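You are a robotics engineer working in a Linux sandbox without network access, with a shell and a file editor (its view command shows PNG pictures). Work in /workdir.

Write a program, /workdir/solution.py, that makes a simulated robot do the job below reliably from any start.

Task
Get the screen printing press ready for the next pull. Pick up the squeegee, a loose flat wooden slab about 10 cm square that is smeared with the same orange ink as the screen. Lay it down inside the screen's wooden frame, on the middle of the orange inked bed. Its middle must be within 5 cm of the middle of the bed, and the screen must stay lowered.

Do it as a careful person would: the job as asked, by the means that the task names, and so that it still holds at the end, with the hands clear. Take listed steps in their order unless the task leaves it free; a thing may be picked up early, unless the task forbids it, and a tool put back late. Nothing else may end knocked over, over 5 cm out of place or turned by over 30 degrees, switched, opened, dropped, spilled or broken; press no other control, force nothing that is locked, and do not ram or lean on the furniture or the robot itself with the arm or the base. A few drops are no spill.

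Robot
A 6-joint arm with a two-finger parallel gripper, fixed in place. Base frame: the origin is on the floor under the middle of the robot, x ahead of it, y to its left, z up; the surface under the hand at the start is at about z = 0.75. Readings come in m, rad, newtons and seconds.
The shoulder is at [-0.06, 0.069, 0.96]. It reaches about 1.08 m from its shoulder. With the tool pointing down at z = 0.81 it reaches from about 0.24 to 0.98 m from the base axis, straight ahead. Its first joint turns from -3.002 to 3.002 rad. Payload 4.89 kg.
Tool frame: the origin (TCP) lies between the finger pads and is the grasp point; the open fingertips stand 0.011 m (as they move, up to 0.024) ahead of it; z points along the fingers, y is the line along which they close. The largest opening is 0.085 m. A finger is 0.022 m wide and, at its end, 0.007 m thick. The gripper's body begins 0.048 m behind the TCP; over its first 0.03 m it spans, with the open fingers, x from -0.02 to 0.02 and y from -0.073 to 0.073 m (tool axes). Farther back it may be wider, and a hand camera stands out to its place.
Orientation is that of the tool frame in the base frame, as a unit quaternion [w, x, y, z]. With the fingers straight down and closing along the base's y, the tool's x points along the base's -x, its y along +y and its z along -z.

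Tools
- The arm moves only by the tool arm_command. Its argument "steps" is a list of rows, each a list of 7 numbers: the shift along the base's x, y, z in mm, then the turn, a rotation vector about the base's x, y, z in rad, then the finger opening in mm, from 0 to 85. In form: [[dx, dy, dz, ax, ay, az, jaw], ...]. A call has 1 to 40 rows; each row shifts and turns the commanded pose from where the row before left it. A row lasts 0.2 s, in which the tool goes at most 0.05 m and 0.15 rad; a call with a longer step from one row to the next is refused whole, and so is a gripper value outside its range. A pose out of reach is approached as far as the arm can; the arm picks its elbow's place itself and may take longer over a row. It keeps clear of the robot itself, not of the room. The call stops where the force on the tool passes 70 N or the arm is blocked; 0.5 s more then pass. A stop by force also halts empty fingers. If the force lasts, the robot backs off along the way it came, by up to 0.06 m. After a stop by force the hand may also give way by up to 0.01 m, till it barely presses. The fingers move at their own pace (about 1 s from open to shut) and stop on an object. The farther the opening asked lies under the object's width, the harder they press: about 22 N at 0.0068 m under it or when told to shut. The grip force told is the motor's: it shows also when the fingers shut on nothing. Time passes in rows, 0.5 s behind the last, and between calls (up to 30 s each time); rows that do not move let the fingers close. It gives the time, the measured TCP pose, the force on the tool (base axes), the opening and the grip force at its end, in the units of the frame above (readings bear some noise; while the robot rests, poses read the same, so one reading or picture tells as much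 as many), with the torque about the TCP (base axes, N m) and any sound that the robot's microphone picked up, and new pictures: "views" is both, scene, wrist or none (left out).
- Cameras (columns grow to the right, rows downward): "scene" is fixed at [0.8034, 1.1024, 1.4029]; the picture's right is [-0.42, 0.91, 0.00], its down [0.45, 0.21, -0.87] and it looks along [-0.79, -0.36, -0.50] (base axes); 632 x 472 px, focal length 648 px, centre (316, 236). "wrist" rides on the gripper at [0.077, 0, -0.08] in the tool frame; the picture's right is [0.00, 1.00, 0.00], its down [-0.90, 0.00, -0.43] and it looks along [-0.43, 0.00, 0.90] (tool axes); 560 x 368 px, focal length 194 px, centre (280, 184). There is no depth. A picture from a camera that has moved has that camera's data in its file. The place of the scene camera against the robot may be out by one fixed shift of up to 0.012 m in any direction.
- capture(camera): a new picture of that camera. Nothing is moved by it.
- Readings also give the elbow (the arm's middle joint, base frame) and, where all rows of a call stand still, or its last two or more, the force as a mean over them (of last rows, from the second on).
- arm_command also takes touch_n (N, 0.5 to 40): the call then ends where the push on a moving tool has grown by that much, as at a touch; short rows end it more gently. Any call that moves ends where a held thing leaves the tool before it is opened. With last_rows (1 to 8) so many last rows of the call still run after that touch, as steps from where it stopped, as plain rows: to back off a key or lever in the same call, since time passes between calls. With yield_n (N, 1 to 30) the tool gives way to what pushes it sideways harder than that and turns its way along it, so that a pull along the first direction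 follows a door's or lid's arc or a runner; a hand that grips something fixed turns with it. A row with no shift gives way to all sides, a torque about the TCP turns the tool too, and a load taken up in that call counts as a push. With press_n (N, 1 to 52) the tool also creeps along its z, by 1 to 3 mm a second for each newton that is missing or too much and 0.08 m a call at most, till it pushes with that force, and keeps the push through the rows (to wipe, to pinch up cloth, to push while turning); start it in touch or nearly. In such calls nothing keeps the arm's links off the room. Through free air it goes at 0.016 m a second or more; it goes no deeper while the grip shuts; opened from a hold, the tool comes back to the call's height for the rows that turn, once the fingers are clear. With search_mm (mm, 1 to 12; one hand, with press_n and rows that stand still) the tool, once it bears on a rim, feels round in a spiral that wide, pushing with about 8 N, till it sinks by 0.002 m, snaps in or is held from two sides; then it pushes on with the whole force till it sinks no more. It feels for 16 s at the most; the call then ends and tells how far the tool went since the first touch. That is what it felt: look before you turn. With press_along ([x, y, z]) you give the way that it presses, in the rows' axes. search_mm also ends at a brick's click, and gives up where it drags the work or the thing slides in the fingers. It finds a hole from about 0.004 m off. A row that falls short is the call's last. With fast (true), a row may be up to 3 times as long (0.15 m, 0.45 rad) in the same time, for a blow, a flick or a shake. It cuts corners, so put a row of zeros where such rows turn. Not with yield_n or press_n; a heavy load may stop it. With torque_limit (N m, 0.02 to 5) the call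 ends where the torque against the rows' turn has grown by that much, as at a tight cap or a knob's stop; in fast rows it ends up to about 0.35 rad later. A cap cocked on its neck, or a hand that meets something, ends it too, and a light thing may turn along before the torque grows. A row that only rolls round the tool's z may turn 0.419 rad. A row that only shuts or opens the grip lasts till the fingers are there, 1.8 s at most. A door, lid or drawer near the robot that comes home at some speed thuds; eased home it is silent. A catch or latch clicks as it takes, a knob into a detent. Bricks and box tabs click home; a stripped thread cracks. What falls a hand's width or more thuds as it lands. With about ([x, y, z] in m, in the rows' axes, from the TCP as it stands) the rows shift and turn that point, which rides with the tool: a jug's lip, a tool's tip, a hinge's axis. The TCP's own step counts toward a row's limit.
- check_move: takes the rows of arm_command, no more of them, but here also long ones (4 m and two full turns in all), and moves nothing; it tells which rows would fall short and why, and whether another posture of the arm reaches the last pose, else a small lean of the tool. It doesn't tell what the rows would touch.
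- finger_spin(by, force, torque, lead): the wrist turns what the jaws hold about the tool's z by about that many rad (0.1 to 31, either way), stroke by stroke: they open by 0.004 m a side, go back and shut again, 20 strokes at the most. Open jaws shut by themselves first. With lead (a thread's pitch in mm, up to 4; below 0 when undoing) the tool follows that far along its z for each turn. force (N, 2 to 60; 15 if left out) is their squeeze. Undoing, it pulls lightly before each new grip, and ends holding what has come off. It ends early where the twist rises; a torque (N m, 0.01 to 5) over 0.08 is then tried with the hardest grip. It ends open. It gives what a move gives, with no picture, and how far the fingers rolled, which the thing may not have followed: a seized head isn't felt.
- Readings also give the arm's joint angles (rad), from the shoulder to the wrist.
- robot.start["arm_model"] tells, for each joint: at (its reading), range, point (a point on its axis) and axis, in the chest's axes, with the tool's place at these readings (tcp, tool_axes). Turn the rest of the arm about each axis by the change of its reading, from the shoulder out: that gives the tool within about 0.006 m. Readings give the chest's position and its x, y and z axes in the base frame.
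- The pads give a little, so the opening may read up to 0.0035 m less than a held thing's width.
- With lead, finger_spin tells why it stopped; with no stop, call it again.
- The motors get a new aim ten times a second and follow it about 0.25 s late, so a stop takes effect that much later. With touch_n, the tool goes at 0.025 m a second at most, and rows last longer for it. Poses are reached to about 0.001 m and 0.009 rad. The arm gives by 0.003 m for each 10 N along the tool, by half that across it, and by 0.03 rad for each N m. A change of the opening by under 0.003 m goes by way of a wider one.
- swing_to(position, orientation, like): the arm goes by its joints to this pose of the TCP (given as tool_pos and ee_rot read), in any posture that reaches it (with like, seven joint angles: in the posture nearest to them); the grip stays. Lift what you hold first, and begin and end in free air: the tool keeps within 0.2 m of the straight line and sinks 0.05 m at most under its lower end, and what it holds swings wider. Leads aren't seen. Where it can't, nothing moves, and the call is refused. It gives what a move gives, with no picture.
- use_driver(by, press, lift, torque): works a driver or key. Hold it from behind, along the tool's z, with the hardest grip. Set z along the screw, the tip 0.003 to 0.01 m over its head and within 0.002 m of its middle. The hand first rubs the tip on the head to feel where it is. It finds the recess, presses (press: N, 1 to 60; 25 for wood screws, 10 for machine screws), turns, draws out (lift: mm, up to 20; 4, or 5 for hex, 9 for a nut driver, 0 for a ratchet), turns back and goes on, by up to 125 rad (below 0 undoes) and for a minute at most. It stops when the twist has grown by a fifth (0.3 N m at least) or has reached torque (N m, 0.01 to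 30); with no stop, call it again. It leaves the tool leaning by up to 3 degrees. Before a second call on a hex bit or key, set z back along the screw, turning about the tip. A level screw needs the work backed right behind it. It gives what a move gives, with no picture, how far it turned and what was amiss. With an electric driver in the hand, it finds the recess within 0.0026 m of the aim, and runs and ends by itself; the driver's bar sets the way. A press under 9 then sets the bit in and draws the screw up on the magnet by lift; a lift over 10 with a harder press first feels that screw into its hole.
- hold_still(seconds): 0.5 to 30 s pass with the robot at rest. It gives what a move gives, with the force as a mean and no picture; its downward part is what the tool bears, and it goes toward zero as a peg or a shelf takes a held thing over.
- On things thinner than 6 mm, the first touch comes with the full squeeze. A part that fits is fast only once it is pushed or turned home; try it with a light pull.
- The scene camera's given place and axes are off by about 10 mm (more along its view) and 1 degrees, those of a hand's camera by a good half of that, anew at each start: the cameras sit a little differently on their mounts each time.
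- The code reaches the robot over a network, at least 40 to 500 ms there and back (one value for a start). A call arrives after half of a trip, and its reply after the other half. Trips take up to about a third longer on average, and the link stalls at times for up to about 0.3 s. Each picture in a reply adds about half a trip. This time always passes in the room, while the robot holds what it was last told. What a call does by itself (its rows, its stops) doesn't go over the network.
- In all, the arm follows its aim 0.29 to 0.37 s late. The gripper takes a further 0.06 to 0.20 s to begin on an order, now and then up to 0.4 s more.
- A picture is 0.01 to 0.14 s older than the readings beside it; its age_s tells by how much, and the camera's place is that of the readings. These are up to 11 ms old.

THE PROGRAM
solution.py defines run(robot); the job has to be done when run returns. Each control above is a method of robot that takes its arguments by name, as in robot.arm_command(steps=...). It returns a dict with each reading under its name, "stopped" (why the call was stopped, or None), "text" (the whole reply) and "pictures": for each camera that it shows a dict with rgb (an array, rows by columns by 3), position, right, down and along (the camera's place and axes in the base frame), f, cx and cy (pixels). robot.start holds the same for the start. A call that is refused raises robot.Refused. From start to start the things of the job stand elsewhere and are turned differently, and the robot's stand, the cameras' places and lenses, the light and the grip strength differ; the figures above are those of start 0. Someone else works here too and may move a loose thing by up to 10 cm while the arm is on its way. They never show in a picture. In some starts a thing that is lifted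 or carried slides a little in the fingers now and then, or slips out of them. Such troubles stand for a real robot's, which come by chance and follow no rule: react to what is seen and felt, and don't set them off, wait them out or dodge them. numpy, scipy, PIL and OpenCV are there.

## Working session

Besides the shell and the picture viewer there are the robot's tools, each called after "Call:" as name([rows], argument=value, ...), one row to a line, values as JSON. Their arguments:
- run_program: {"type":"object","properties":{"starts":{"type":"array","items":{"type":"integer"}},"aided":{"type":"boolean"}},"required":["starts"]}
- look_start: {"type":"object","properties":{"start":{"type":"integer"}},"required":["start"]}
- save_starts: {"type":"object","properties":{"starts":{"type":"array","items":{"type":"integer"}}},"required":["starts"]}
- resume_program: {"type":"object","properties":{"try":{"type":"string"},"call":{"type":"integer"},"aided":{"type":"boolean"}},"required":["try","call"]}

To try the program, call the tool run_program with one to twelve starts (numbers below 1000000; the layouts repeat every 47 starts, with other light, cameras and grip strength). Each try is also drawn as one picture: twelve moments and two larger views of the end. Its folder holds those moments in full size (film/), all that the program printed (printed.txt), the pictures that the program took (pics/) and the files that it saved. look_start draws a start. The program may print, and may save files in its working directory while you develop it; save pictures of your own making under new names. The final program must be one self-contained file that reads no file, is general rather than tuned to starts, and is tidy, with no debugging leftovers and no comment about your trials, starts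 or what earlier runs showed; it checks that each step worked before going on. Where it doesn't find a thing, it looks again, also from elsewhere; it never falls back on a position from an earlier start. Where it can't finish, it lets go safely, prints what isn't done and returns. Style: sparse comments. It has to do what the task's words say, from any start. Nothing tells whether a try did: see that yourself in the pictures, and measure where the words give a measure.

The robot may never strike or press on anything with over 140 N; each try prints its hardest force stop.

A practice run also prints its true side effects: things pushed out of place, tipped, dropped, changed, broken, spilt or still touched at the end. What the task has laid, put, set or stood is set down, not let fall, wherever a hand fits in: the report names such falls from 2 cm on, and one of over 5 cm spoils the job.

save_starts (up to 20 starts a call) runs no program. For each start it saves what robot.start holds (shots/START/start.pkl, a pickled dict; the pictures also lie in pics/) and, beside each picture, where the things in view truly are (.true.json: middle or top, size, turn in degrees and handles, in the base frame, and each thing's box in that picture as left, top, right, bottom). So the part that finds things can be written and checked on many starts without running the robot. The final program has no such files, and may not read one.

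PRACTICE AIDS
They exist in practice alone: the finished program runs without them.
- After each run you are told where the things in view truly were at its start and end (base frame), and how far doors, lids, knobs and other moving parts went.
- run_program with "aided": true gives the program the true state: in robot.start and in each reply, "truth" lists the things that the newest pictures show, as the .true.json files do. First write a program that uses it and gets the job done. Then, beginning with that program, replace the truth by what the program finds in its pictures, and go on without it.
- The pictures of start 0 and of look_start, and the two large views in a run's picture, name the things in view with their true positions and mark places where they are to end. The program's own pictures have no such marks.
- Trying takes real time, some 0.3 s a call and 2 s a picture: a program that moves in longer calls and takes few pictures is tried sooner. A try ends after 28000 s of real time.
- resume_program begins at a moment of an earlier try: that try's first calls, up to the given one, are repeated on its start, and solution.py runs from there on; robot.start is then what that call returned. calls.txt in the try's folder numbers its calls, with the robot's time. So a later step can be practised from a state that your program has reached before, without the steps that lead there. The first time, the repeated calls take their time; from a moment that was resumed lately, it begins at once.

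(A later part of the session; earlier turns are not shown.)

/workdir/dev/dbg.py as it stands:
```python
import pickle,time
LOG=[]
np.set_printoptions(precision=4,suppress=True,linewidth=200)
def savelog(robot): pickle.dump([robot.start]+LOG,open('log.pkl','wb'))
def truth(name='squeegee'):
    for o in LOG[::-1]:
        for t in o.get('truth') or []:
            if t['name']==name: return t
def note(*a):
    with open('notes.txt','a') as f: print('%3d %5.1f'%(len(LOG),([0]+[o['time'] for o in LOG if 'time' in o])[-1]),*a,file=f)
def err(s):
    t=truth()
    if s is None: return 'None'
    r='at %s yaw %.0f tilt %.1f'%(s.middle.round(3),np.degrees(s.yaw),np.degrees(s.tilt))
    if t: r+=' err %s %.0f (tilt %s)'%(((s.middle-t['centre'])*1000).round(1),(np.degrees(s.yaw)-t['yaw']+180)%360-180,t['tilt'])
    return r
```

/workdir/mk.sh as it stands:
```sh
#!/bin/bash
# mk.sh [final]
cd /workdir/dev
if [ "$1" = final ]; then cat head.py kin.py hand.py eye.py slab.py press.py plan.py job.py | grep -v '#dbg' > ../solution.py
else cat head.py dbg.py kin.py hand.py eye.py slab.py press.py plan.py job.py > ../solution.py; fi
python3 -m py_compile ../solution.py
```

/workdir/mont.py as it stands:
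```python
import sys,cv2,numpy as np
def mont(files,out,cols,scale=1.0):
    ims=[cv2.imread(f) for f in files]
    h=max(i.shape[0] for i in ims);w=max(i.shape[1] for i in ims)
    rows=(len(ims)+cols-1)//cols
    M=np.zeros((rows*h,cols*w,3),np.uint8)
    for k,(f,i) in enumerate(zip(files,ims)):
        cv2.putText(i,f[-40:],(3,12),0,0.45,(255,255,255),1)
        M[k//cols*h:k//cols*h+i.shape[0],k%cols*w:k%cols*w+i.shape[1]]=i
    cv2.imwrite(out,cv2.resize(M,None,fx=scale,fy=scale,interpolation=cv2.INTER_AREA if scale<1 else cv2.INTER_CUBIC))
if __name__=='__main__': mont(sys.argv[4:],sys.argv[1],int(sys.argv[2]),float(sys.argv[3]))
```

```bash
cd /workdir; for d in runs/010_*; do echo $d; cat $d/notes.txt; done
```

```text
runs/010_start0
 12  33.3 frame (array([0.0929, 1.0544, 0.8339]), np.float64(0.0005604978398326327)) [0.093, 1.056, 0.834] mount [ 0.0081  0.0045  0.0006  0.0051 -0.0036  0.0093] 6
 15  47.7 search [ 0.1  -0.19  0.  ] at [0.213 0.888 0.876] yaw 125 tilt 1.5 err [-0.1 -0.1 -1.2] 1 (tilt 0) 0.98
 18  61.0 close at [0.213 0.888 0.877] yaw 124 tilt 0.8 err [-0.1  0.1 -0.4] 0 (tilt 0) 0.97
 21  73.7 close at [0.213 0.889 0.875] yaw 124 tilt 1.7 err [-0.1  0.7 -2.3] 0 (tilt 0) 0.92
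 21  73.7 located at [0.213 0.888 0.876] yaw 124 tilt 0.3 err [ 0.   0.1 -0.8] 0 (tilt 0)
 21  73.7 plan (array([ 0., 35.,  0.,  0.]), 0.02, array([0.   , 0.   , 0.054]))
 24  87.6 hover at [0.213 0.888 0.876] yaw 124 tilt 0.2 err [ 0.1  0.1 -1. ] 0 (tilt 0) ['0.97', '0.92', '0.95'] True
 26  94.5 down [0.1721 0.0345 0.6593] [ 0.0054 -0.0039  0.0022] [0.0, 0.8, -0.6]
 27  96.6 grip 0.076 19.9 [-0.3, 0.4, 0.3]
 29  98.7 in hand at [0.213 0.889 0.887] yaw 124 tilt 1.7 err [ 0.3 -0.4 -0.8] -1 (tilt 2) 0.92 slid [-0.1 -0.1  0.7] [-1.5 -0.   0.2] 0.076
 31 104.1 in hand at [0.094 1.055 0.889] yaw 92 tilt 2.4 err [0.5 0.2 0.3] -1 (tilt 2) 0.92 slid [-0.1 -0.3  1.1] [-2.4 -0.6  0.4] 0.076
 33 110.6 stop stopped in row 8: the force on the tool changed by as much as was aske [ 0.0005 -0.0002  0.0054] [-0.8, 0.2, 0.5]
 33 110.6 set down 0.0 [ 0.4741 -0.1669  1.3932] [-0.8, 0.2, 0.5] 0.076
 38 127.5 search [ 0.01 -0.02  0.02] at [0.094 1.054 0.843] yaw 93 tilt 0.2 err [ 0.2 -0.6  0.1] -0 (tilt 0) 0.97
 41 140.7 close at [0.094 1.054 0.844] yaw 92 tilt 0.7 err [ 0.2 -0.6  0.8] -1 (tilt 0) 0.97
 44 153.6 close at [0.094 1.055 0.843] yaw 92 tilt 1.2 err [ 0.3 -0.4 -0. ] -1 (tilt 0) 0.87
 44 153.6 located at [0.094 1.055 0.843] yaw 92 tilt 0.8 err [ 0.3 -0.5  0.2] -1 (tilt 0)
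runs/010_start7
 12  27.9 frame (array([0.1426, 1.0052, 0.8358]), np.float64(0.0032267389312646156)) [0.143, 1.006, 0.834] mount [ 0.0022 -0.0018 -0.0033  0.0118 -0.0072 -0.002 ] 6
 15  40.6 search [ 0.1  -0.19  0.  ] at [0.256 0.846 0.878] yaw 31 tilt 0.2 err [-0.3  0.5  1. ] -0 (tilt 0) 0.98
 18  52.7 close at [0.256 0.846 0.878] yaw 30 tilt 0.5 err [-0.5  0.3  0.9] -1 (tilt 0) 0.98
 21  64.0 close at [0.255 0.847 0.877] yaw 31 tilt 0.5 err [-0.6  0.7  0.3] -0 (tilt 0) 0.95
 21  64.0 located at [0.255 0.846 0.878] yaw 31 tilt 0.5 err [-0.5  0.3  1. ] -0 (tilt 0)
 21  64.0 plan (array([ 0., 30.,  0.,  0.]), 0, array([0.   , 0.   , 0.054]))
 23  68.9 hover at [0.255 0.846 0.878] yaw 31 tilt 0.6 err [-0.6  0.2  1.2] -0 (tilt 0) ['0.98', '0.95', '0.93'] True
 25  74.5 down [0.5165 0.359  0.0934] [ 0.0041 -0.0017  0.0007] [-0.8, 0.4, -0.6]
 26  76.2 grip 0.076 17.9 [0.0, -0.2, 0.5]
 28  77.8 in hand at [0.255 0.847 0.89 ] yaw 31 tilt 2.2 err [-0.9 -0.4  0.6] -0 (tilt 1) 0.90 slid [-0.1  0.3 -0.6] [-0.   2.1  0.2] 0.076
 30  82.1 in hand at [0.141 1.004 0.888] yaw 63 tilt 2.1 err [-0.1 -0.5 -0. ] 0 (tilt 1) 0.90 slid [-0.1  0.2 -1.2] [1.5 1.2 0.5] 0.076
 32  87.2 stop stopped in row 8: the force on the tool changed by as much as was aske [0.0008 0.0001 0.0031] [0.1, 1.1, 0.7]
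 32  87.2 set down 0.0 [ 0.8032  0.082  -0.8826] [0.1, 1.1, 0.7] 0.076
 37 102.0 search [ 0.01 -0.    0.02] at [0.142 1.006 0.844] yaw 62 tilt 2.1 err [-0.   0.6  0.9] -1 (tilt 0) 0.94
 40 114.1 close at [0.142 1.006 0.843] yaw 63 tilt 1.4 err [0.1 0.8 0.4] 0 (tilt 0) 0.96
 43 125.4 close at [0.14  1.006 0.842] yaw 63 tilt 0.9 err [-1.8  1.2 -1.2] -0 (tilt 0) 0.91
 43 125.4 located at [0.142 1.005 0.845] yaw 63 tilt 0.5 err [-0.5  0.5  1.7] -0 (tilt 0)
```

View /workdir/runs/010_start0/film.png

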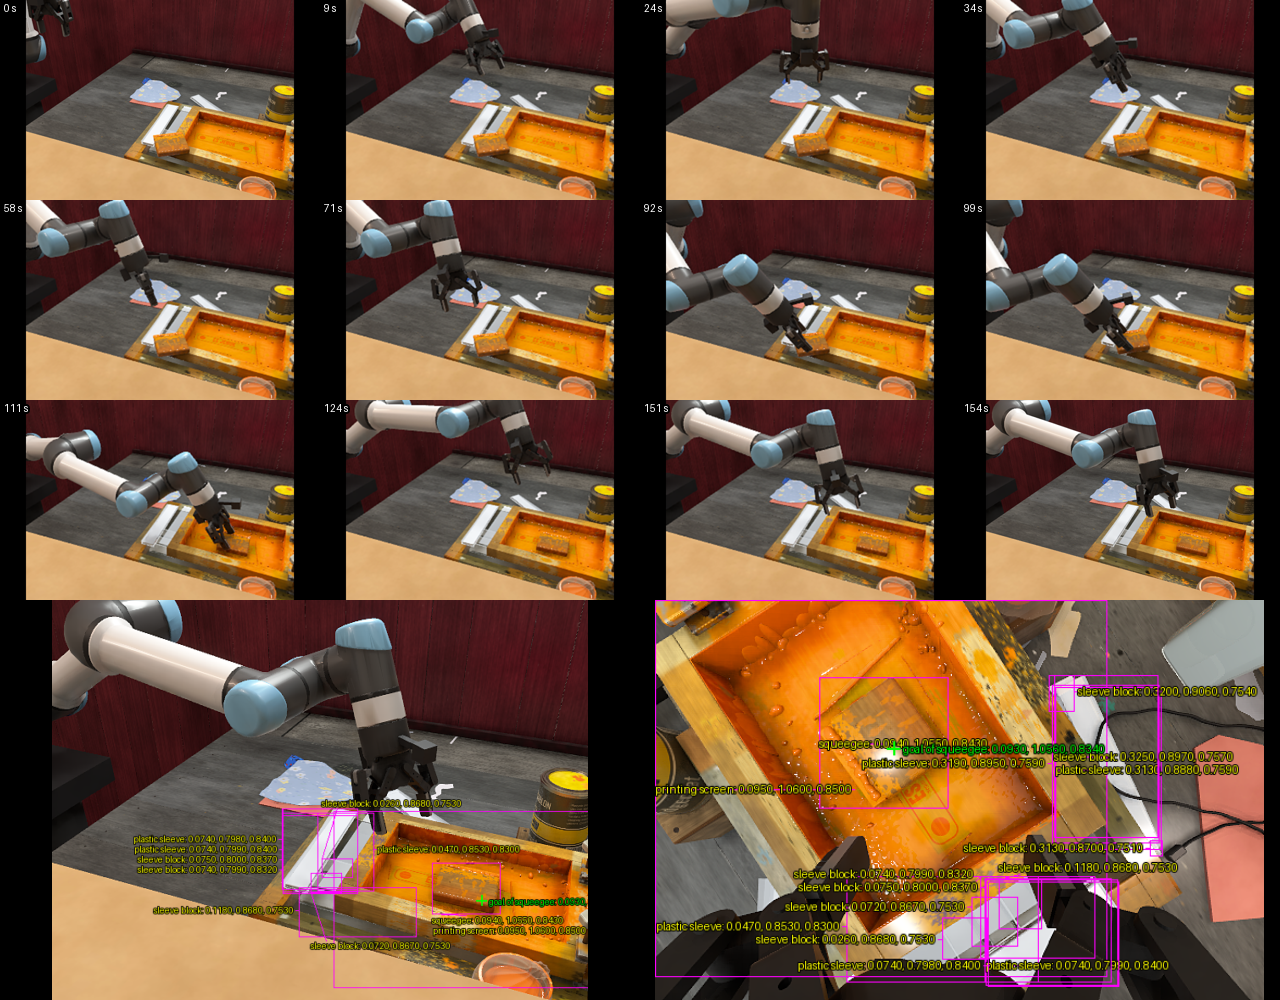

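```bash
cd /workdir
cp solution.py tmp/sol_v1.py
```

```text
(no output)
```

Call:
run_program(starts=[4,6,11,16,18,20], aided=true)

```text
start 4: the program ran to its end; ended at 199 s after 65 calls; force stops 0; side effects: none; picture: runs/011_start4/film.png
truly, at the start (base frame, m): squeegee middle [0.232, 0.979, 0.843], turned -21.0 degrees; inked screen bed top [0.193, 1.056, 0.834], turned 0.0 degrees; rubber band middle [0.581, 0.459, 0.751], turned 0.0 degrees; jar lid middle [0.626, 0.564, 0.813], turned 0.0 degrees; cord offcut middle [0.582, 0.511, 0.752]; rubber band middle [0.65, 0.489, 0.755], turned 0.0 degrees; rubber band middle [0.655, 0.48, 0.754], turned 0.0 degrees; pigment jar middle [0.626, 0.564, 0.784], turned 0.0 degrees; bottle cap middle [0.753, 0.554, 0.89], turned -72.0 degrees; masking tape wad middle [0.715, 0.432, 0.758], turned -25.0 degrees; power lead middle [0.58, 0.619, 0.755]; cardboard disc middle [0.685, 0.522, 0.751], turned 0.0 degrees; cardboard disc middle [0.71, 0.483, 0.751], turned 0.0 degrees; cardboard sheet middle [0.74, 0.375, 0.752], turned 0.0 degrees
truly, at the end (base frame, m): squeegee middle [0.194, 1.054, 0.843], turned -88.0 degrees; inked screen bed top [0.193, 1.056, 0.834], turned 0.0 degrees; printing screen middle [0.195, 1.06, 0.85], turned to -0.0 degrees (shut 0.0, open 68.0); plastic sleeve middle [0.147, 0.853, 0.83]; plastic sleeve middle [0.174, 0.799, 0.84]; plastic sleeve middle [0.174, 0.798, 0.84]; sleeve block middle [0.175, 0.8, 0.837], turned 2.0 degrees; sleeve block middle [0.174, 0.799, 0.832], turned 2.0 degrees; sleeve block middle [0.172, 0.867, 0.753], turned 91.0 degrees; sleeve block middle [0.218, 0.868, 0.753], turned 90.0 degrees; sleeve block middle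 [0.126, 0.868, 0.753], turned 88.0 degrees; plastic sleeve middle [0.413, 0.888, 0.759]; plastic sleeve middle [0.419, 0.895, 0.759]; sleeve block middle [0.42, 0.906, 0.754], turned -96.0 degrees; sleeve block middle [0.413, 0.87, 0.751], turned -95.0 degrees; sleeve block middle [0.425, 0.897, 0.757], turned -97.0 degrees
truly, parts that move: printing screen turns from 0 (shut) to 68 (open) degrees: -0 at the start, -0 to -0 on the way, -0 at the end
The squeegee lies on the middle of the bed.

start 6: the program ran to its end; ended at 150 s after 45 calls; force stops 0; side effects: none; picture: runs/011_start6/film.png
truly, at the start (base frame, m): squeegee middle [0.271, 0.777, 0.857], turned 161.0 degrees; inked screen bed top [0.143, 1.006, 0.834], turned 0.0 degrees; jar lid middle [0.576, 0.514, 0.813], turned 0.0 degrees; bottle cap middle [0.703, 0.504, 0.89], turned -72.0 degrees; rubber band middle [0.531, 0.409, 0.751], turned 0.0 degrees; cord offcut middle [0.532, 0.461, 0.752]; pigment jar middle [0.576, 0.514, 0.784], turned 0.0 degrees; rubber band middle [0.6, 0.439, 0.755], turned 0.0 degrees; rubber band middle [0.605, 0.43, 0.754], turned 0.0 degrees; bottle cap middle [0.641, 0.506, 0.785], turned 0.0 degrees; rubber band middle [0.601, 0.432, 0.752], turned 0.0 degrees; rubber band middle [0.599, 0.438, 0.751], turned 0.0 degrees; power lead middle [0.53, 0.569, 0.755]; bottle cap middle [0.745, 0.572, 0.89], turned -72.0 degrees; small bottle middle [0.641, 0.506, 0.77], turned 0.0 degrees; ink bottle middle [0.703, 0.504, 0.822], turned -72.0 degrees
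truly, at the end (base frame, m): squeegee middle [0.142, 1.004, 0.843], turned 88.0 degrees; inked screen bed top [0.143, 1.006, 0.834], turned 0.0 degrees; printing screen middle [0.145, 1.01, 0.85], turned to -0.0 degrees (shut 0.0, open 68.0); plastic sleeve middle [0.097, 0.803, 0.83]; plastic sleeve middle [0.124, 0.749, 0.84]; plastic sleeve middle [0.125, 0.748, 0.84]; sleeve block middle [0.125, 0.749, 0.837], turned 2.0 degrees; sleeve block middle [0.124, 0.749, 0.832], turned 2.0 degrees; sleeve block middle [0.168, 0.818, 0.753], turned 90.0 degrees; sleeve block middle [0.122, 0.817, 0.753], turned 91.0 degrees; sleeve block middle [0.076, 0.818, 0.753], turned 88.0 degrees; plastic sleeve middle [0.363, 0.838, 0.759]; plastic sleeve middle [0.369, 0.845, 0.759]; sleeve block middle [0.37, 0.856, 0.754], turned -96.0 degrees; sleeve block middle [0.375, 0.847, 0.757], turned -97.0 degrees; sleeve block middle [0.363, 0.82, 0.751], turned -95.0 degrees
truly, parts that move: printing screen turns from 0 (shut) to 68 (open) degrees: -0 at the start, -0 to -0 on the way, -0 at the end
The squeegee lies on the middle of the bed.

start 11: the program ran to its end; ended at 206 s after 64 calls; force stops 0; side effects: none; picture: runs/011_start11/film.png
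truly, at the start (base frame, m): squeegee middle [0.343, 0.817, 0.771], turned 164.0 degrees; inked screen bed top [0.093, 1.006, 0.834], turned 0.0 degrees; rubber band middle [0.481, 0.409, 0.751], turned 0.0 degrees; jar lid middle [0.526, 0.514, 0.813], turned 0.0 degrees; cord offcut middle [0.482, 0.461, 0.752]; pigment jar middle [0.526, 0.514, 0.784], turned 0.0 degrees; rubber band middle [0.55, 0.439, 0.755], turned 0.0 degrees; rubber band middle [0.551, 0.432, 0.752], turned 0.0 degrees; rubber band middle [0.555, 0.43, 0.754], turned 0.0 degrees; power lead middle [0.482, 0.57, 0.755]; bottle cap middle [0.653, 0.504, 0.89], turned -72.0 degrees; bottle cap middle [0.591, 0.506, 0.785], turned 0.0 degrees; cardboard disc middle [0.585, 0.472, 0.751], turned 0.0 degrees; small bottle middle [0.591, 0.506, 0.77], turned 0.0 degrees; masking tape wad middle [0.615, 0.382, 0.758], turned -25.0 degrees; cardboard disc middle [0.61, 0.433, 0.751], turned 0.0 degrees
truly, at the end (base frame, m): squeegee middle [0.092, 1.004, 0.843], turned -117.0 degrees; inked screen bed top [0.093, 1.006, 0.834], turned 0.0 degrees; printing screen middle [0.095, 1.01, 0.85], turned to -0.0 degrees (shut 0.0, open 68.0); plastic sleeve middle [0.047, 0.803, 0.83]; plastic sleeve middle [0.074, 0.749, 0.84]; sleeve block middle [0.075, 0.75, 0.837], turned 2.0 degrees; plastic sleeve middle [0.074, 0.748, 0.84]; sleeve block middle [0.118, 0.818, 0.753], turned 90.0 degrees; sleeve block middle [0.074, 0.749, 0.832], turned 2.0 degrees; sleeve block middle [0.072, 0.817, 0.753], turned 91.0 degrees; knotted cover bag middle [0.328, 1.098, 0.897]; ink cup middle [0.323, 1.094, 0.854], turned 0.0 degrees; sleeve block middle [0.026, 0.818, 0.753], turned 88.0 degrees; sleeve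 block middle [0.32, 0.856, 0.754], turned -96.0 degrees; sleeve block middle [0.328, 0.847, 0.757], turned -97.0 degrees; sleeve offcut middle [0.319, 1.016, 0.75]
truly, parts that move: printing screen turns from 0 (shut) to 68 (open) degrees: -0 at the start, -0 to -0 on the way, -0 at the end
The squeegee lies on the middle of the bed.

start 16: the program ran to its end; ended at 281 s after 84 calls; force stops 0; side effects: none; picture: runs/011_start16/film.png
truly, at the start (base frame, m): squeegee middle [0.13, 0.971, 0.857], turned -22.0 degrees; inked screen bed top [0.143, 1.056, 0.834], turned 0.0 degrees; rubber band middle [0.531, 0.459, 0.751], turned 0.0 degrees; jar lid middle [0.576, 0.564, 0.813], turned 0.0 degrees; cord offcut middle [0.532, 0.511, 0.752]; pigment jar middle [0.576, 0.564, 0.784], turned 0.0 degrees; power lead middle [0.53, 0.619, 0.755]; lead connector middle [0.389, 0.738, 0.755], turned -175.0 degrees; foam mat middle [0.509, 0.71, 0.752]; plastic sleeve middle [0.124, 0.798, 0.84]; plastic sleeve middle [0.124, 0.799, 0.84]; sleeve block middle [0.125, 0.8, 0.837], turned 2.0 degrees; bottle cap middle [0.641, 0.556, 0.785], turned 0.0 degrees; sleeve block middle [0.124, 0.799, 0.832], turned 2.0 degrees; bottle cap middle [0.703, 0.554, 0.89], turned -72.0 degrees
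truly, at the end (base frame, m): squeegee middle [0.143, 1.056, 0.843], turned -87.0 degrees; inked screen bed top [0.143, 1.056, 0.834], turned 0.0 degrees; printing screen middle [0.145, 1.06, 0.85], turned to -0.0 degrees (shut 0.0, open 68.0); plastic sleeve middle [0.097, 0.853, 0.83]; plastic sleeve middle [0.124, 0.799, 0.84]; plastic sleeve middle [0.124, 0.798, 0.84]; sleeve block middle [0.125, 0.8, 0.837], turned 2.0 degrees; sleeve block middle [0.124, 0.799, 0.832], turned 2.0 degrees; sleeve block middle [0.122, 0.867, 0.753], turned 91.0 degrees; sleeve block middle [0.168, 0.868, 0.753], turned 90.0 degrees; sleeve block middle [0.076, 0.868, 0.753], turned 88.0 degrees; plastic sleeve middle [0.363, 0.888, 0.759]; plastic sleeve middle [0.369, 0.895, 0.759]; sleeve block middle [0.37, 0.906, 0.754], turned -96.0 degrees; sleeve block middle [0.375, 0.897, 0.757], turned -97.0 degrees; sleeve block middle [0.363, 0.87, 0.751], turned -95.0 degrees
truly, parts that move: printing screen turns from 0 (shut) to 68 (open) degrees: -0 at the start, -0 to -0 on the way, -0 at the end
The squeegee lies on the middle of the bed.

start 18: the program ran to its end; ended at 910 s after 281 calls; force stops 0; side effects: none; picture: runs/011_start18/film.png
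truly, at the start (base frame, m): squeegee middle [0.246, 0.946, 0.877], turned -176.0 degrees; inked screen bed top [0.143, 1.056, 0.834], turned 0.0 degrees; cloth scrap middle [-0.308, 0.526, 0.751]; flowered cloth middle [-0.212, 0.643, 0.753]; foam offcut middle [-0.144, 0.635, 0.752]
truly, at the end (base frame, m): squeegee middle [0.234, 0.943, 0.876], turned -180.0 degrees; inked screen bed top [0.143, 1.056, 0.834], turned 0.0 degrees; plastic sleeve middle [0.097, 0.853, 0.83]; printing screen middle [0.145, 1.06, 0.85], turned to -0.0 degrees (shut 0.0, open 68.0); plastic sleeve middle [0.124, 0.799, 0.84]; sleeve block middle [0.125, 0.8, 0.837], turned 2.0 degrees; plastic sleeve middle [0.124, 0.798, 0.84]; sleeve block middle [0.124, 0.799, 0.832], turned 2.0 degrees; sleeve block middle [0.168, 0.868, 0.753], turned 90.0 degrees; sleeve block middle [0.122, 0.867, 0.753], turned 91.0 degrees; plastic sleeve middle [0.363, 0.888, 0.759]; plastic sleeve middle [0.369, 0.895, 0.759]; sleeve block middle [0.37, 0.906, 0.754], turned -96.0 degrees; sleeve block middle [0.375, 0.897, 0.757], turned -97.0 degrees; sleeve block middle [0.363, 0.87, 0.751], turned -95.0 degrees; sleeve block middle [0.076, 0.868, 0.753], turned 88.0 degrees
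truly, parts that move: printing screen turns from 0 (shut) to 68 (open) degrees: -0 at the start, -0 to -0 on the way, -0 at the end
Not done: the squeegee couldn't be laid on the middle of the bed.

start 20: the program ran to its end; ended at 235 s after 76 calls; force stops 0; side effects: none; picture: runs/011_start20/film.png
truly, at the start (base frame, m): squeegee middle [0.184, 0.909, 0.843], turned -179.0 degrees; inked screen bed top [0.143, 1.006, 0.834], turned 0.0 degrees
truly, at the end (base frame, m): squeegee middle [0.143, 1.004, 0.843], turned -118.0 degrees; inked screen bed top [0.143, 1.006, 0.834], turned 0.0 degrees; printing screen middle [0.145, 1.01, 0.85], turned to -0.0 degrees (shut 0.0, open 68.0); plastic sleeve middle [0.097, 0.803, 0.83]; plastic sleeve middle [0.124, 0.749, 0.84]; sleeve block middle [0.125, 0.75, 0.837], turned 2.0 degrees; plastic sleeve middle [0.124, 0.748, 0.84]; sleeve block middle [0.168, 0.818, 0.753], turned 90.0 degrees; sleeve block middle [0.124, 0.749, 0.832], turned 2.0 degrees; sleeve block middle [0.122, 0.817, 0.753], turned 91.0 degrees; knotted cover bag middle [0.378, 1.098, 0.897]; sleeve block middle [0.076, 0.818, 0.753], turned 88.0 degrees; ink cup middle [0.373, 1.094, 0.854], turned 0.0 degrees; plastic sleeve middle [0.363, 0.838, 0.759]; plastic sleeve middle [0.369, 0.845, 0.759]; sleeve block middle [0.37, 0.856, 0.754], turned -96.0 degrees
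truly, parts that move: printing screen turns from 0 (shut) to 68 (open) degrees: -0 at the start, -0 to -0 on the way, -0 at the end
The squeegee lies on the middle of the bed.
```

```bash
cd /workdir; cat > nt.sh <<'E'
#!/bin/bash
# nt.sh RUN [pattern to drop]
for d in runs/$1*; do echo $d; grep -Ev "${2:- frame | close | search }" $d/notes.txt | sed -E 's/array|np.float64//g; s/stopped in row/row/; s/the force on the tool changed by as much as was.*aske/touch/; s/ +/ /g' | cut -c1-170; done
E
chmod +x nt.sh; ./nt.sh 011
```

```text
runs/011_start11
 22 71.4 located at [0.343 0.817 0.771] yaw 164 tilt 11.6 err [-0.2 -0.1 -0.3] -0 (tilt 11)
 22 71.4 plan (([180., 30., 0., 0.]), 0, ([ 0. , -0. , 0.054]))
 24 78.3 hover at [0.343 0.817 0.77 ] yaw 164 tilt 11.4 err [-0.2 0.2 -0.6] 0 (tilt 11) ['0.98', '0.98', '0.95'] True
 26 84.3 down [-0.5585 -0.3106 0.1002] [-0.0043 -0.0011 0.0001] [0.6, -0.5, -0.4]
 27 86.3 grip 0.076 33.7 [1.3, -0.4, 1.1]
 29 90.1 in hand at [0.355 0.819 0.89 ] yaw 165 tilt 1.2 err [0.3 0.1 0.6] -0 (tilt 1) 0.92 slid [-0.1 -0.7 0.5] [-1. 0.7 0.4] 0.076
 30 94.8 stop row 19: the held thing left the tool; the commanded pose is [ 0.0792 -0.0531 0.0003] [-0.8, -0.3, 0.2]
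 41 133.7 located at [0.175 0.939 0.87 ] yaw -141 tilt 25.4 err [-0.1 0.7 -0. ] 0 (tilt 25)
 41 133.7 plan (([180., 30., 0., 0.]), 0, ([0. , 0. , 0.054]))
 44 146.7 hover at [0.175 0.939 0.87 ] yaw -141 tilt 25.4 err [-0.2 0.8 -0.2] 0 (tilt 25) ['0.92', '0.96', '0.88'] True
 46 152.8 down [ 0.2665 0.6294 -0.4193] [0.0017 0.0019 0.0046] [0.2, -0.2, 0.1]
 47 154.7 grip 0.0762 34.1 [-1.4, -0.4, 1.9]
 49 157.3 in hand at [0.174 0.938 0.889] yaw -141 tilt 3.4 err [ 0. -0.2 -1.4] 0 (tilt 1) 0.87 slid [ 0.2 0.4 -0.9] [ 0.6 -3.1 -0.1] 0.0762
 51 160.7 in hand at [0.093 1.005 0.887] yaw -117 tilt 2.1 err [-0.6 -0.4 -0.7] 0 (tilt 1) 0.89 slid [-0.1 0.4 0.1] [-1.3 -1.3 0.1] 0.0762
 53 166.5 stop row 10: the force on the tool changed by as much as was ask [-0.001 -0.0002 0.0033] [0.8, 0.3, 0.0]
 53 166.5 set down 0.0 [-1.0414 -0.2267 -0.6965] [0.8, 0.3, 0.0] 0.0762
 64 206.2 located at [0.092 1.005 0.844] yaw -117 tilt 0.4 err [0.3 0.7 0.7] 0 (tilt 0)
runs/011_start16
 22 76.1 located at [0.13 0.971 0.856] yaw -22 tilt 21.0 err [-0.3 -0.4 -0.7] -0 (tilt 21)
 22 76.1 plan None
 22 76.1 shift (0.07, ([0.0099, 0.0172, 0. ]), ([ -0., -0., -15.]))
 25 89.6 hover at [0.13 0.971 0.856] yaw -22 tilt 21.0 err [-0.3 -0.3 -0.8] -0 (tilt 21) ['0.98', '0.98', '0.94'] True
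 28 97.1 stop row 6: touch [-0.0006 -0.0004 0.0068] [0.0, 0.2, 1.0]
 28 97.1 slide [-0.6374 -0.3971 0.8411] [0.0, 0.2, 1.0]
 30 100.4 stop row 4: the held thing left the tool; the commanded pose is [-0.0088 -0.0134 -0.0079] [-0.4, 0.0, 0.1]
 41 140.0 located at [0.13 0.973 0.843] yaw -21 tilt 0.5 err [ 0.5 -0. -0.4] 0 (tilt 0)
 41 140.0 plan None
 41 140.0 shift (0.07, ([-0.0113, 0.0183, 0. ]), ([ 0., 0., -15.]))
 44 153.0 hover at [0.13 0.973 0.842] yaw -21 tilt 0.2 err [ 0.5 0.1 -0.6] 0 (tilt 0) ['0.98', '0.93', '0.95'] True
 47 161.2 stop row 8: touch [-0.0007 0.0002 0.0069] [-0.1, -0.5, -0.4]
 47 161.2 slide [-0.732 0.1536 0.9199] [-0.1, -0.5, -0.4]
 50 167.2 stop row 3: the held thing left the tool; the commanded pose is [-0.0014 -0.0002 -0.0326] [-0.6, 0.2, 0.4]
 61 207.2 located at [0.121 0.985 0.843] yaw -31 tilt 0.6 err [-0. -0.3 -0.2] 0 (tilt 0)
 61 207.2 plan (([180., 45., 0., 0.]), 0.02, ([0. , 0. , 0.054]))
 64 219.5 hover at [0.121 0.985 0.843] yaw -31 tilt 0.7 err [-0.2 -0.3 -0.1] 0 (tilt 0) ['0.97', '0.93', '0.93'] True
 66 225.6 down [ 0.2983 0.3366 -0.8616] [-0.0016 0.0037 -0.0059] [-1.0, -0.3, 0.6]
 67 227.4 grip 0.0759 19.4 [0.2, -0.3, 3.7]
 69 229.6 in hand at [0.119 0.986 0.884] yaw -30 tilt 1.1 err [-0.4 0.2 -1.2] -0 (tilt 0) 0.91 slid [-2.7 0.2 -1.3] [ 1.5 -0.1 0.1] 0.0759
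 71 234.6 in hand at [0.144 1.056 0.888] yaw -87 tilt 1.5 err [-0. -0.1 -1.1] 0 (tilt 1) 0.92 slid [-2.4 0.7 -0.4] [-0.8 1.4 0.3] 0.0759
 73 240.3 stop row 7: touch [ 0.0001 -0. 0.0045] [-0.3, 0.2, 0.6]
 73 240.3 set down 0.0 [ 0.0597 -0.002 0.4661] [-0.3, 0.2, 0.6] 0.0759
 84 280.3 located at [0.143 1.056 0.843] yaw -87 tilt 0.2 err [ 0.1 -0.5 -0.4] -0 (tilt 0)
runs/011_start18
 22 67.2 located at [0.247 0.946 0.876] yaw -176 tilt 0.3 err [ 0.5 -0.1 -0.6] 0 (tilt 0)
 22 67.2 plan None
 22 67.2 shift (0.07, ([-0.025 , -0.0433, 0. ]), ([-0., -0., 0.]))
 25 79.7 hover at [0.247 0.946 0.876] yaw -176 tilt 0.4 err [ 0.5 -0. -0.7] 0 (tilt 0) ['0.97', '0.95', '0.95'] True
 28 86.7 stop row 6: touch [0.0003 0.0002 0.0063] [-0.1, -0.9, -0.3]
 28 86.7 slide [0.2984 0.1709 0.2593] [-0.1, -0.9, -0.3]
 30 92.2 stop row 17: the held thing left the tool; the commanded pose is [ 0.0086 0.0128 -0.0005] [0.8, 0.0, -0.5]
 41 129.8 located at [0.246 0.944 0.876] yaw 172 tilt 0.5 err [ 0.9 0.7 -1.2] -0 (tilt 0)
 41 129.8 plan None
 41 129.8 shift (0.07, ([-0.0199, -0.0304, 0. ]), ([ 0., -0., 15.]))
 44 142.3 hover at [0.246 0.944 0.876] yaw 172 tilt 0.5 err [ 0.9 0.6 -0.9] -0 (tilt 0) ['0.97', '0.94', '0.95'] True
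 47 149.2 stop row 6: touch [-0.001 -0.0001 0.0071] [0.2, 0.9, 1.3]
 47 149.2 slide [-1.0295 -0.0533 1.1277] [0.2, 0.9, 1.3]
 49 154.7 stop row 17: the held thing left the tool; the commanded pose is [ 0.0019 0.0033 -0.0011] [-0.2, -1.5, 1.4]
 60 191.5 located at [0.244 0.943 0.876] yaw 175 tilt 0.2 err [-0. 0.2 -1. ] -0 (tilt 0)
 60 191.5 plan None
 60 191.5 shift (0.07, ([-0.0031, -0.0203, 0. ]), ([-0., 0., 15.]))
 63 204.3 hover at [0.244 0.943 0.876] yaw 175 tilt 0.4 err [ 0.1 0.1 -0.8] -0 (tilt 0) ['0.97', '0.94', '0.94'] True
 66 211.1 stop row 7: touch [-0. -0.0002 0.0064] [0.3, -0.1, 0.3]
 66 211.1 slide [-0.0417 -0.1666 0.437 ] [0.3, -0.1, 0.3]
 69 216.7 stop row 3: the held thing left the tool; the commanded pose is [ 0.0001 -0.0022 -0.0309] [0.5, -0.9, 0.8]
 80 253.5 located at [0.244 0.942 0.877] yaw 176 tilt 0.3 err [ 0.7 0.2 -0.2] 0 (tilt 0)
 80 253.5 plan None
 80 253.5 shift (0.07, ([-0.0132, -0.0176, 0. ]), ([ 0., 0., 15.]))
 83 266.3 hover at [0.244 0.942 0.877] yaw 176 tilt 0.4 err [ 0.8 0.3 -0.4] 0 (tilt 0) ['0.97', '0.94', '0.94'] True
 86 273.3 stop row 7: touch [ 0.0001 -0.0013 0.0059] [-0.1, 0.3, 1.7]
 86 273.3 slide [ 0.0871 -1.2804 -0.1236] [-0.1, 0.3, 1.7]
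 89 278.9 stop row 3: the held thing left the tool; the commanded pose is [-0.0015 -0.0011 -0.0309] [-0.1, -0.2, 0.5]
100 315.9 located at [0.239 0.943 0.876] yaw -180 tilt 6.9 err [ 0.3 0.7 -1. ] 0 (tilt 7)
100 315.9 plan None
100 315.9 shift (0.07, ([ 0. , -0.05, 0. ]), ([-0., -0., 0.]))
103 328.9 hover at [0.239 0.943 0.876] yaw -180 tilt 6.9 err [ 0.3 0.6 -0.8] 0 (tilt 7) ['0.97', '0.94', '0.95'] True
106 335.9 stop row 7: touch [-0.0009 0.0006 0.0063] [0.5, 0.0, 1.7]
106 335.9 slide [-0.9331 0.5873 0.2701] [0.5, 0.0, 1.7]
108 340.6 stop row 13: the held thing left the tool; the commanded pose is [-0.0007 0.0255 0.0004] [-0.1, 0.1, 1.1]
119 378.4 located at [0.239 0.943 0.876] yaw 180 tilt 6.9 err [ 0.1 0.9 -1.1] -0 (tilt 6)
119 378.4 plan None
119 378.4 shift (0.07, ([ 0. , -0.05, 0. ]), ([ 0., -0., 0.]))
122 390.8 hover at [0.239 0.943 0.876] yaw 180 tilt 6.8 err [ 0.1 0.8 -0.9] -0 (tilt 6) ['0.97', '0.94', '0.95'] True
125 397.7 stop row 7: touch [ 0.0012 -0. 0.0064] [-0.2, -0.2, 0.3]
125 397.7 slide [ 1.1524 -0.0258 0.4201] [-0.2, -0.2, 0.3]
127 403.2 stop row 17: the held thing left the tool; the commanded pose is [-0.0003 0.0172 0.0005] [0.8, 0.2, 1.6]
138 440.8 located at [0.238 0.946 0.876] yaw -180 tilt 6.6 err [ 0.2 0.6 -0.9] 0 (tilt 6)
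138 440.8 plan None
138 440.8 shift (0.07, ([ 0. , -0.05, 0. ]), ([ 0., 0., -0.]))
141 453.1 hover at [0.238 0.946 0.876] yaw -180 tilt 6.8 err [ 0.4 0.6 -0.7] 0 (tilt 6) ['0.97', '0.94', '0.95'] True
144 460.2 stop row 7: touch [0.0001 0.0005 0.006 ] [0.3, -0.4, 1.2]
144 460.2 slide [0.0761 0.5114 0.037 ] [0.3, -0.4, 1.2]
146 465.9 stop row 18: the held thing left the tool; the commanded pose is [-0.0004 0.0127 -0.0001] [0.1, -1.1, 1.8]
157 503.9 located at [0.237 0.944 0.876] yaw 180 tilt 6.5 err [ 0.3 0. -0.1] -0 (tilt 6)
157 503.9 plan None
157 503.9 shift (0.07, ([ 0. , -0.05, 0. ]), ([0., 0., 0.]))
160 516.5 hover at [0.237 0.944 0.876] yaw 180 tilt 6.6 err [ 0.5 -0. 0. ] -0 (tilt 6) ['0.97', '0.94', '0.95'] True
163 523.5 stop row 7: touch [0. 0.0001 0.0061] [-0.4, 0.2, 0.1]
163 523.5 slide [0.0027 0.1391 0.0923] [-0.4, 0.2, 0.1]
165 529.1 stop row 18: the held thing left the tool; the commanded pose is [ 0.0007 0.0143 -0.0002] [0.0, -1.1, 1.9]
176 566.7 located at [0.237 0.944 0.875] yaw 180 tilt 6.8 err [ 0.3 0.5 -0.6] -0 (tilt 6)
176 566.7 plan None
176 566.7 shift (0.07, ([ 0. , -0.05, 0. ]), ([0., 0., 0.]))
179 579.5 hover at [0.237 0.943 0.876] yaw -180 tilt 6.7 err [ 0.3 0.4 -0.3] 0 (tilt 6) ['0.97', '0.94', '0.95'] True
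182 586.1 stop row 6: touch [-0. -0.0006 0.0068] [0.1, 0.0, 1.7]
182 586.1 slide [-0.0276 -0.5679 0.8216] [0.1, 0.0, 1.7]
184 591.8 stop row 18: the held thing left the tool; the commanded pose is [-0. 0.0139 0.0001] [0.5, -0.8, 3.3]
195 629.4 located at [0.237 0.944 0.875] yaw -180 tilt 6.3 err [-0.2 0.6 -0.6] 0 (tilt 6)
195 629.4 plan None
195 629.4 shift (0.07, ([ 0. , -0.05, 0. ]), ([-0., 0., 0.]))
198 641.9 hover at [0.237 0.943 0.876] yaw -180 tilt 6.6 err [-0. 0.5 -0.3] 0 (tilt 6) ['0.97', '0.94', '0.94'] True
201 648.9 stop row 6: touch [-0.0002 0.0001 0.0064] [-0.6, -0.6, 0.8]
201 648.9 slide [-0.1978 0.0993 0.3692] [-0.6, -0.6, 0.8]
203 654.4 stop row 17: the held thing left the tool; the commanded pose is [-0.0002 0.0155 0.0004] [-0.2, -1.2, 1.2]
214 692.3 located at [0.236 0.943 0.876] yaw -180 tilt 6.3 err [ 0.2 0.2 -0.3] 0 (tilt 6)
214 692.3 plan None
214 692.3 shift (0.07, ([ 0. , -0.05, 0. ]), ([0., 0., 0.]))
217 704.6 hover at [0.236 0.943 0.876] yaw -180 tilt 6.5 err [ 0.3 0.2 -0.2] 0 (tilt 6) ['0.97', '0.94', '0.95'] True
220 712.0 stop row 7: touch [0.0006 0.0001 0.0064] [0.0, 0.7, 0.8]
220 712.0 slide [0.6032 0.0596 0.3651] [0.0, 0.7, 0.8]
222 717.5 stop row 17: the held thing left the tool; the commanded pose is [0.0006 0.0155 0.0002] [0.4, -0.4, 2.0]
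233 755.3 located at [0.236 0.943 0.876] yaw -180 tilt 6.2 err [ 0.6 -0.2 -0.1] 0 (tilt 6)
233 755.3 plan None
233 755.3 shift (0.07, ([ 0. , -0.05, 0. ]), ([ 0., -0., -0.]))
236 768.0 hover at [0.236 0.943 0.876] yaw -180 tilt 6.4 err [ 0.7 -0. -0.4] 0 (tilt 6) ['0.97', '0.93', '0.95'] True
239 775.0 stop row 7: touch [ 0.0003 -0.0003 0.0062] [0.3, 0.7, 0.5]
239 775.0 slide [ 0.3298 -0.3005 0.1664] [0.3, 0.7, 0.5]
241 780.6 stop row 17: the held thing left the tool; the commanded pose is [-0.0001 0.0155 0.0003] [-0.1, -1.2, 1.3]
252 818.1 located at [0.235 0.944 0.876] yaw -180 tilt 6.2 err [ 0.3 0.7 -0.3] 0 (tilt 6)
252 818.1 plan None
252 818.1 shift (0.07, ([ 0. , -0.05, 0. ]), ([0., 0., 0.]))
255 830.7 hover at [0.235 0.944 0.876] yaw 180 tilt 6.4 err [ 0.3 0.6 -0.2] -0 (tilt 6) ['0.97', '0.93', '0.95'] True
258 837.7 stop row 6: touch [-0. 0.0006 0.006 ] [0.0, 0.4, 0.9]
258 837.7 slide [-0.0315 0.612 0.0236] [0.0, 0.4, 0.9]
260 843.2 stop row 17: the held thing left the tool; the commanded pose is [-0. 0.0154 0.0003] [-0.4, -0.9, 1.6]
271 881.0 located at [0.235 0.944 0.876] yaw 180 tilt 6.0 err [ 0.8 0.5 -0.3] -0 (tilt 6)
271 881.0 plan None
271 881.0 shift (0.07, ([ 0. , -0.05, 0. ]), ([ 0., -0., 0.]))
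274 893.5 hover at [0.235 0.944 0.876] yaw 180 tilt 6.3 err [ 0.9 0.6 -0.4] -0 (tilt 6) ['0.97', '0.93', '0.95'] True
277 900.7 stop row 7: touch [-0.0003 -0.0007 0.006 ] [-0.2, 0.0, -0.3]
277 900.7 slide [-0.311 -0.6748 -0.0032] [-0.2, 0.0, -0.3]
279 906.5 stop row 18: the held thing left the tool; the commanded pose is [0.0007 0.012 0. ] [-0.4, -1.1, 2.0]
runs/011_start20
 21 67.5 located at [0.184 0.91 0.842] yaw -179 tilt 0.5 err [ 0.4 1.3 -1.5] 0 (tilt 0)
 21 67.5 plan (([180., 45., 3., 4.]), 0, ([0. , 0. , 0.054]))
 23 72.4 hover at [0.184 0.91 0.842] yaw -179 tilt 0.4 err [ 0.5 0.8 -0.7] 0 (tilt 0) ['0.96', '0.92', '0.94'] True
 25 77.6 stop row 4: touch [-0.0003 -0.0005 0.0089] [-0.4, 0.1, -0.7]
 25 77.6 down [0.2842 0.5893 8.8828] [-0.0025 0.0023 0.0012] [-0.4, 0.1, -0.7]
 35 114.5 located at [0.184 0.91 0.843] yaw -178 tilt 0.1 err [ 0.4 1. -0.4] 1 (tilt 0)
 35 114.5 plan None
 35 114.5 shift (0.07, ([-0.0131, 0.0168, 0. ]), ([ 0., -0., 15.]))
 37 118.8 hover at [0.184 0.91 0.843] yaw -179 tilt 0.3 err [ 0.5 1. -0.4] 0 (tilt 0) ['0.97', '0.96', '0.95'] True
 40 126.2 stop row 7: touch [0.0001 0.0001 0.0064] [0.4, 0.5, -0.7]
 40 126.2 slide [0.0603 0.1006 0.36 ] [0.4, 0.5, -0.7]
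 43 132.1 stop row 3: the held thing left the tool; the commanded pose is [-0.0014 -0.0001 -0.0339] [0.7, -0.6, -0.8]
 54 171.1 located at [0.177 0.926 0.843] yaw -166 tilt 0.2 err [ 0.5 -0.1 -0.3] -0 (tilt 0)
 54 171.1 plan (([180., 30., 0., 0.]), 0.01, ([0. , 0. , 0.054]))
 56 175.6 hover at [0.177 0.926 0.843] yaw -166 tilt 0.3 err [ 0.5 0.1 -0.4] -0 (tilt 0) ['0.97', '0.93', '0.94'] True
 58 181.3 down [ 0.2037 0.4165 -0.3878] [0.001 0.0009 0.002 ] [1.1, 0.2, -0.5]
 59 183.1 grip 0.0762 38.2 [-0.3, -0.1, 2.1]
 61 185.2 in hand at [0.18 0.927 0.886] yaw -167 tilt 1.4 err [-0. 0.7 -0.9] 0 (tilt 0) 0.89 slid [-0.6 0.3 0.1] [-0.2 1.6 0.1] 0.0762
 63 189.4 in hand at [0.143 1.005 0.887] yaw -118 tilt 1.7 err [ 0.5 0.5 -0.6] 0 (tilt 0) 0.89 slid [-0.7 0.3 -0.6] [ 1.7 -0.4 0.3] 0.0762
 65 194.8 stop row 7: touch [0.0004 0.0004 0.0053] [0.4, -0.6, -0.1]
 65 194.8 set down 0.0 [0.3614 0.4195 1.3051] [0.4, -0.6, -0.1] 0.0762
 76 234.4 located at [0.143 1.005 0.842] yaw -118 tilt 0.3 err [-0.1 0.8 -0.7] 0 (tilt 0)
runs/011_start4
 22 66.4 located at [0.231 0.979 0.843] yaw -21 tilt 0.4 err [-0.5 -0.3 0.2] -0 (tilt 0)
 22 66.4 plan None
 22 66.4 shift (0.07, ([-0.0196, 0.0124, 0. ]), ([ -0., 0., -30.]))
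 25 78.2 hover at [0.231 0.978 0.844] yaw -21 tilt 0.2 err [-0.5 -0.5 0.5] -0 (tilt 0) ['0.98', '0.95', '0.95'] True
 28 85.3 stop row 7: touch [-0.0003 -0.001 0.0061] [0.0, -0.2, 0.7]
 28 85.3 slide [-0.2758 -1.0439 0.0568] [0.0, -0.2, 0.7]
 31 92.1 stop row 3: the held thing left the tool; the commanded pose is [-0.0006 0. -0.0335] [0.5, -0.7, -0.2]
 42 130.4 located at [0.217 0.984 0.844] yaw -40 tilt 1.0 err [-0.5 -0.4 0.9] -0 (tilt 0)
 42 130.4 plan (([180., 45., 0., 0.]), 0.02, ([0. , 0. , 0.054]))
 45 142.2 hover at [0.217 0.984 0.844] yaw -40 tilt 0.7 err [-0.5 -0.4 0.8] -0 (tilt 0) ['0.98', '0.96', '0.94'] True
 47 147.8 down [-0.1789 -0.2072 0.0053] [-0.0012 -0.0004 -0.0036] [0.2, 0.0, -0.6]
 48 149.4 grip 0.076 22.9 [-1.2, -1.6, 1.5]
 50 151.5 in hand at [0.216 0.985 0.888] yaw -40 tilt 2.0 err [ 0.6 -0.1 -0.3] -0 (tilt 1) 0.89 slid [-0.4 0.2 -1.3] [ 2.2 0. -0.3] 0.076
 52 155.5 in hand at [0.194 1.054 0.883] yaw -88 tilt 6.9 err [ 0.3 0.1 -1.6] 0 (tilt 8) 0.92 slid [-0.5 0.4 -4.7] [ 0.2 -7.1 0.3] 0.076
 54 161.0 stop row 9: touch [-0.0002 0.0003 0.0024] [0.7, 0.6, 0.7]
 54 161.0 set down 0.0 [-0.2094 0.2832 -1.581 ] [0.7, 0.6, 0.7] 0.076
 65 199.3 located at [0.194 1.054 0.843] yaw -88 tilt 0.9 err [-0.2 0.4 0.1] -0 (tilt 0)
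runs/011_start6
 22 78.9 located at [0.272 0.777 0.857] yaw 160 tilt 22.1 err [ 0.6 0.2 -0.4] -1 (tilt 21)
 22 78.9 plan (([ 0., 25., 0., 0.]), 0.01, ([0. , 0. , 0.054]))
 25 91.0 hover at [0.272 0.777 0.857] yaw 160 tilt 22.1 err [ 0.7 0.2 -0.4] -1 (tilt 21) ['0.87', '0.96', '0.93'] True
 27 96.7 down [-0.2439 0.7736 1.0921] [0.0019 0.0002 0.0026] [-0.5, 1.0, 0.5]
 28 98.4 grip 0.0759 26.3 [0.1, -0.7, 1.0]
 30 100.8 in hand at [0.272 0.777 0.888] yaw 160 tilt 0.6 err [ 0.7 0.4 -0.1] 0 (tilt 1) 0.94 slid [-0.5 0.4 -0.2] [0.5 0. 0.1] 0.0759
 32 106.1 in hand at [0.142 1.003 0.89 ] yaw 88 tilt 0.7 err [ 1.1 -0.5 -0.4] 0 (tilt 1) 0.93 slid [-0.3 -0.2 0.2] [ 0.3 -0.3 0.1] 0.0759
 34 111.6 stop row 9: touch [ 0.0005 -0.0001 0.004 ] [0.5, -0.7, 0.7]
 34 111.6 set down 0.0 [ 0.5217 -0.053 0.0107] [0.5, -0.7, 0.7] 0.0759
 45 150.3 located at [0.142 1.004 0.843] yaw 88 tilt 0.9 err [ 0.3 -0.3 0.2] 0 (tilt 0)
```

```bash
cd /workdir
cut -c1-170 runs/007_start18/printed.txt | head -12; ls runs/011_start18/pics | head -12 | tr '\n' ' '; python3 mont.py tmp/a.png 3 1.0 $(ls runs/011_start18/pics/*wrist.png | sed -n '10p;14p;26p')
```

```text
press [0.2456 0.9526 0.905 ] F [0.2, -0.5, 11.5] [-0.02, -0.01, -0.07] gap 0.0717 | [0.246, 0.945, 0.877] -176.0 0 
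bal [0.2456 0.9526 0.905 ] F [-0.3, 0.6, 12.2] [-0.01, -0.01, -0.04] gap 0.0717 | [0.246, 0.945, 0.877] -176.0 0 
bal [0.2456 0.9526 0.905 ] F [-0.6, 0.5, 11.9] [0.0, -0.04, -0.05] gap 0.0717 | [0.246, 0.945, 0.877] -176.0 0 
turn 24 [0, 0, 0] [0.2454 0.9535 0.9038] F [-1.2, 0.0, 12.4] [0.02, 0.06, -0.22] gap 0.0731 | [0.244, 0.948, 0.877] -172.0 2 
turn -24 [0, 0, 0] [0.2448 0.9525 0.904 ] F [-0.8, -0.8, 11.7] [0.0, 0.04, 0.18] gap 0.073 | [0.242, 0.948, 0.877] 165.0 2 
turn 24 [0, 0.02, 0] [0.2448 0.9733 0.8993] F [-0.6, -1.7, 9.2] [-0.06, 0.08, 0.02] gap 0.0745 | [0.24, 0.957, 0.877] 175.0 12 
turn -24 [0, -0.02, 0] [0.2439 0.9542 0.9005] F [-1.0, 3.6, 13.0] [0.02, 0.18, 0.05] gap 0.0731 | [0.237, 0.951, 0.876] 164.0 9 
up [0.2463 0.9541 0.9123] F [0.3, 0.1, 0.5] [0.01, -0.04, -0.01] gap 0.0692 | [0.235, 0.952, 0.876] 165.0 10 stopped in row 3: the held thi
000_scene.json 000_scene.png 000_wrist.json 000_wrist.png 004_wrist.json 004_wrist.png 006_wrist.json 006_wrist.png 009_wrist.json 009_wrist.png 012_wrist.json 012_wrist.png 
```

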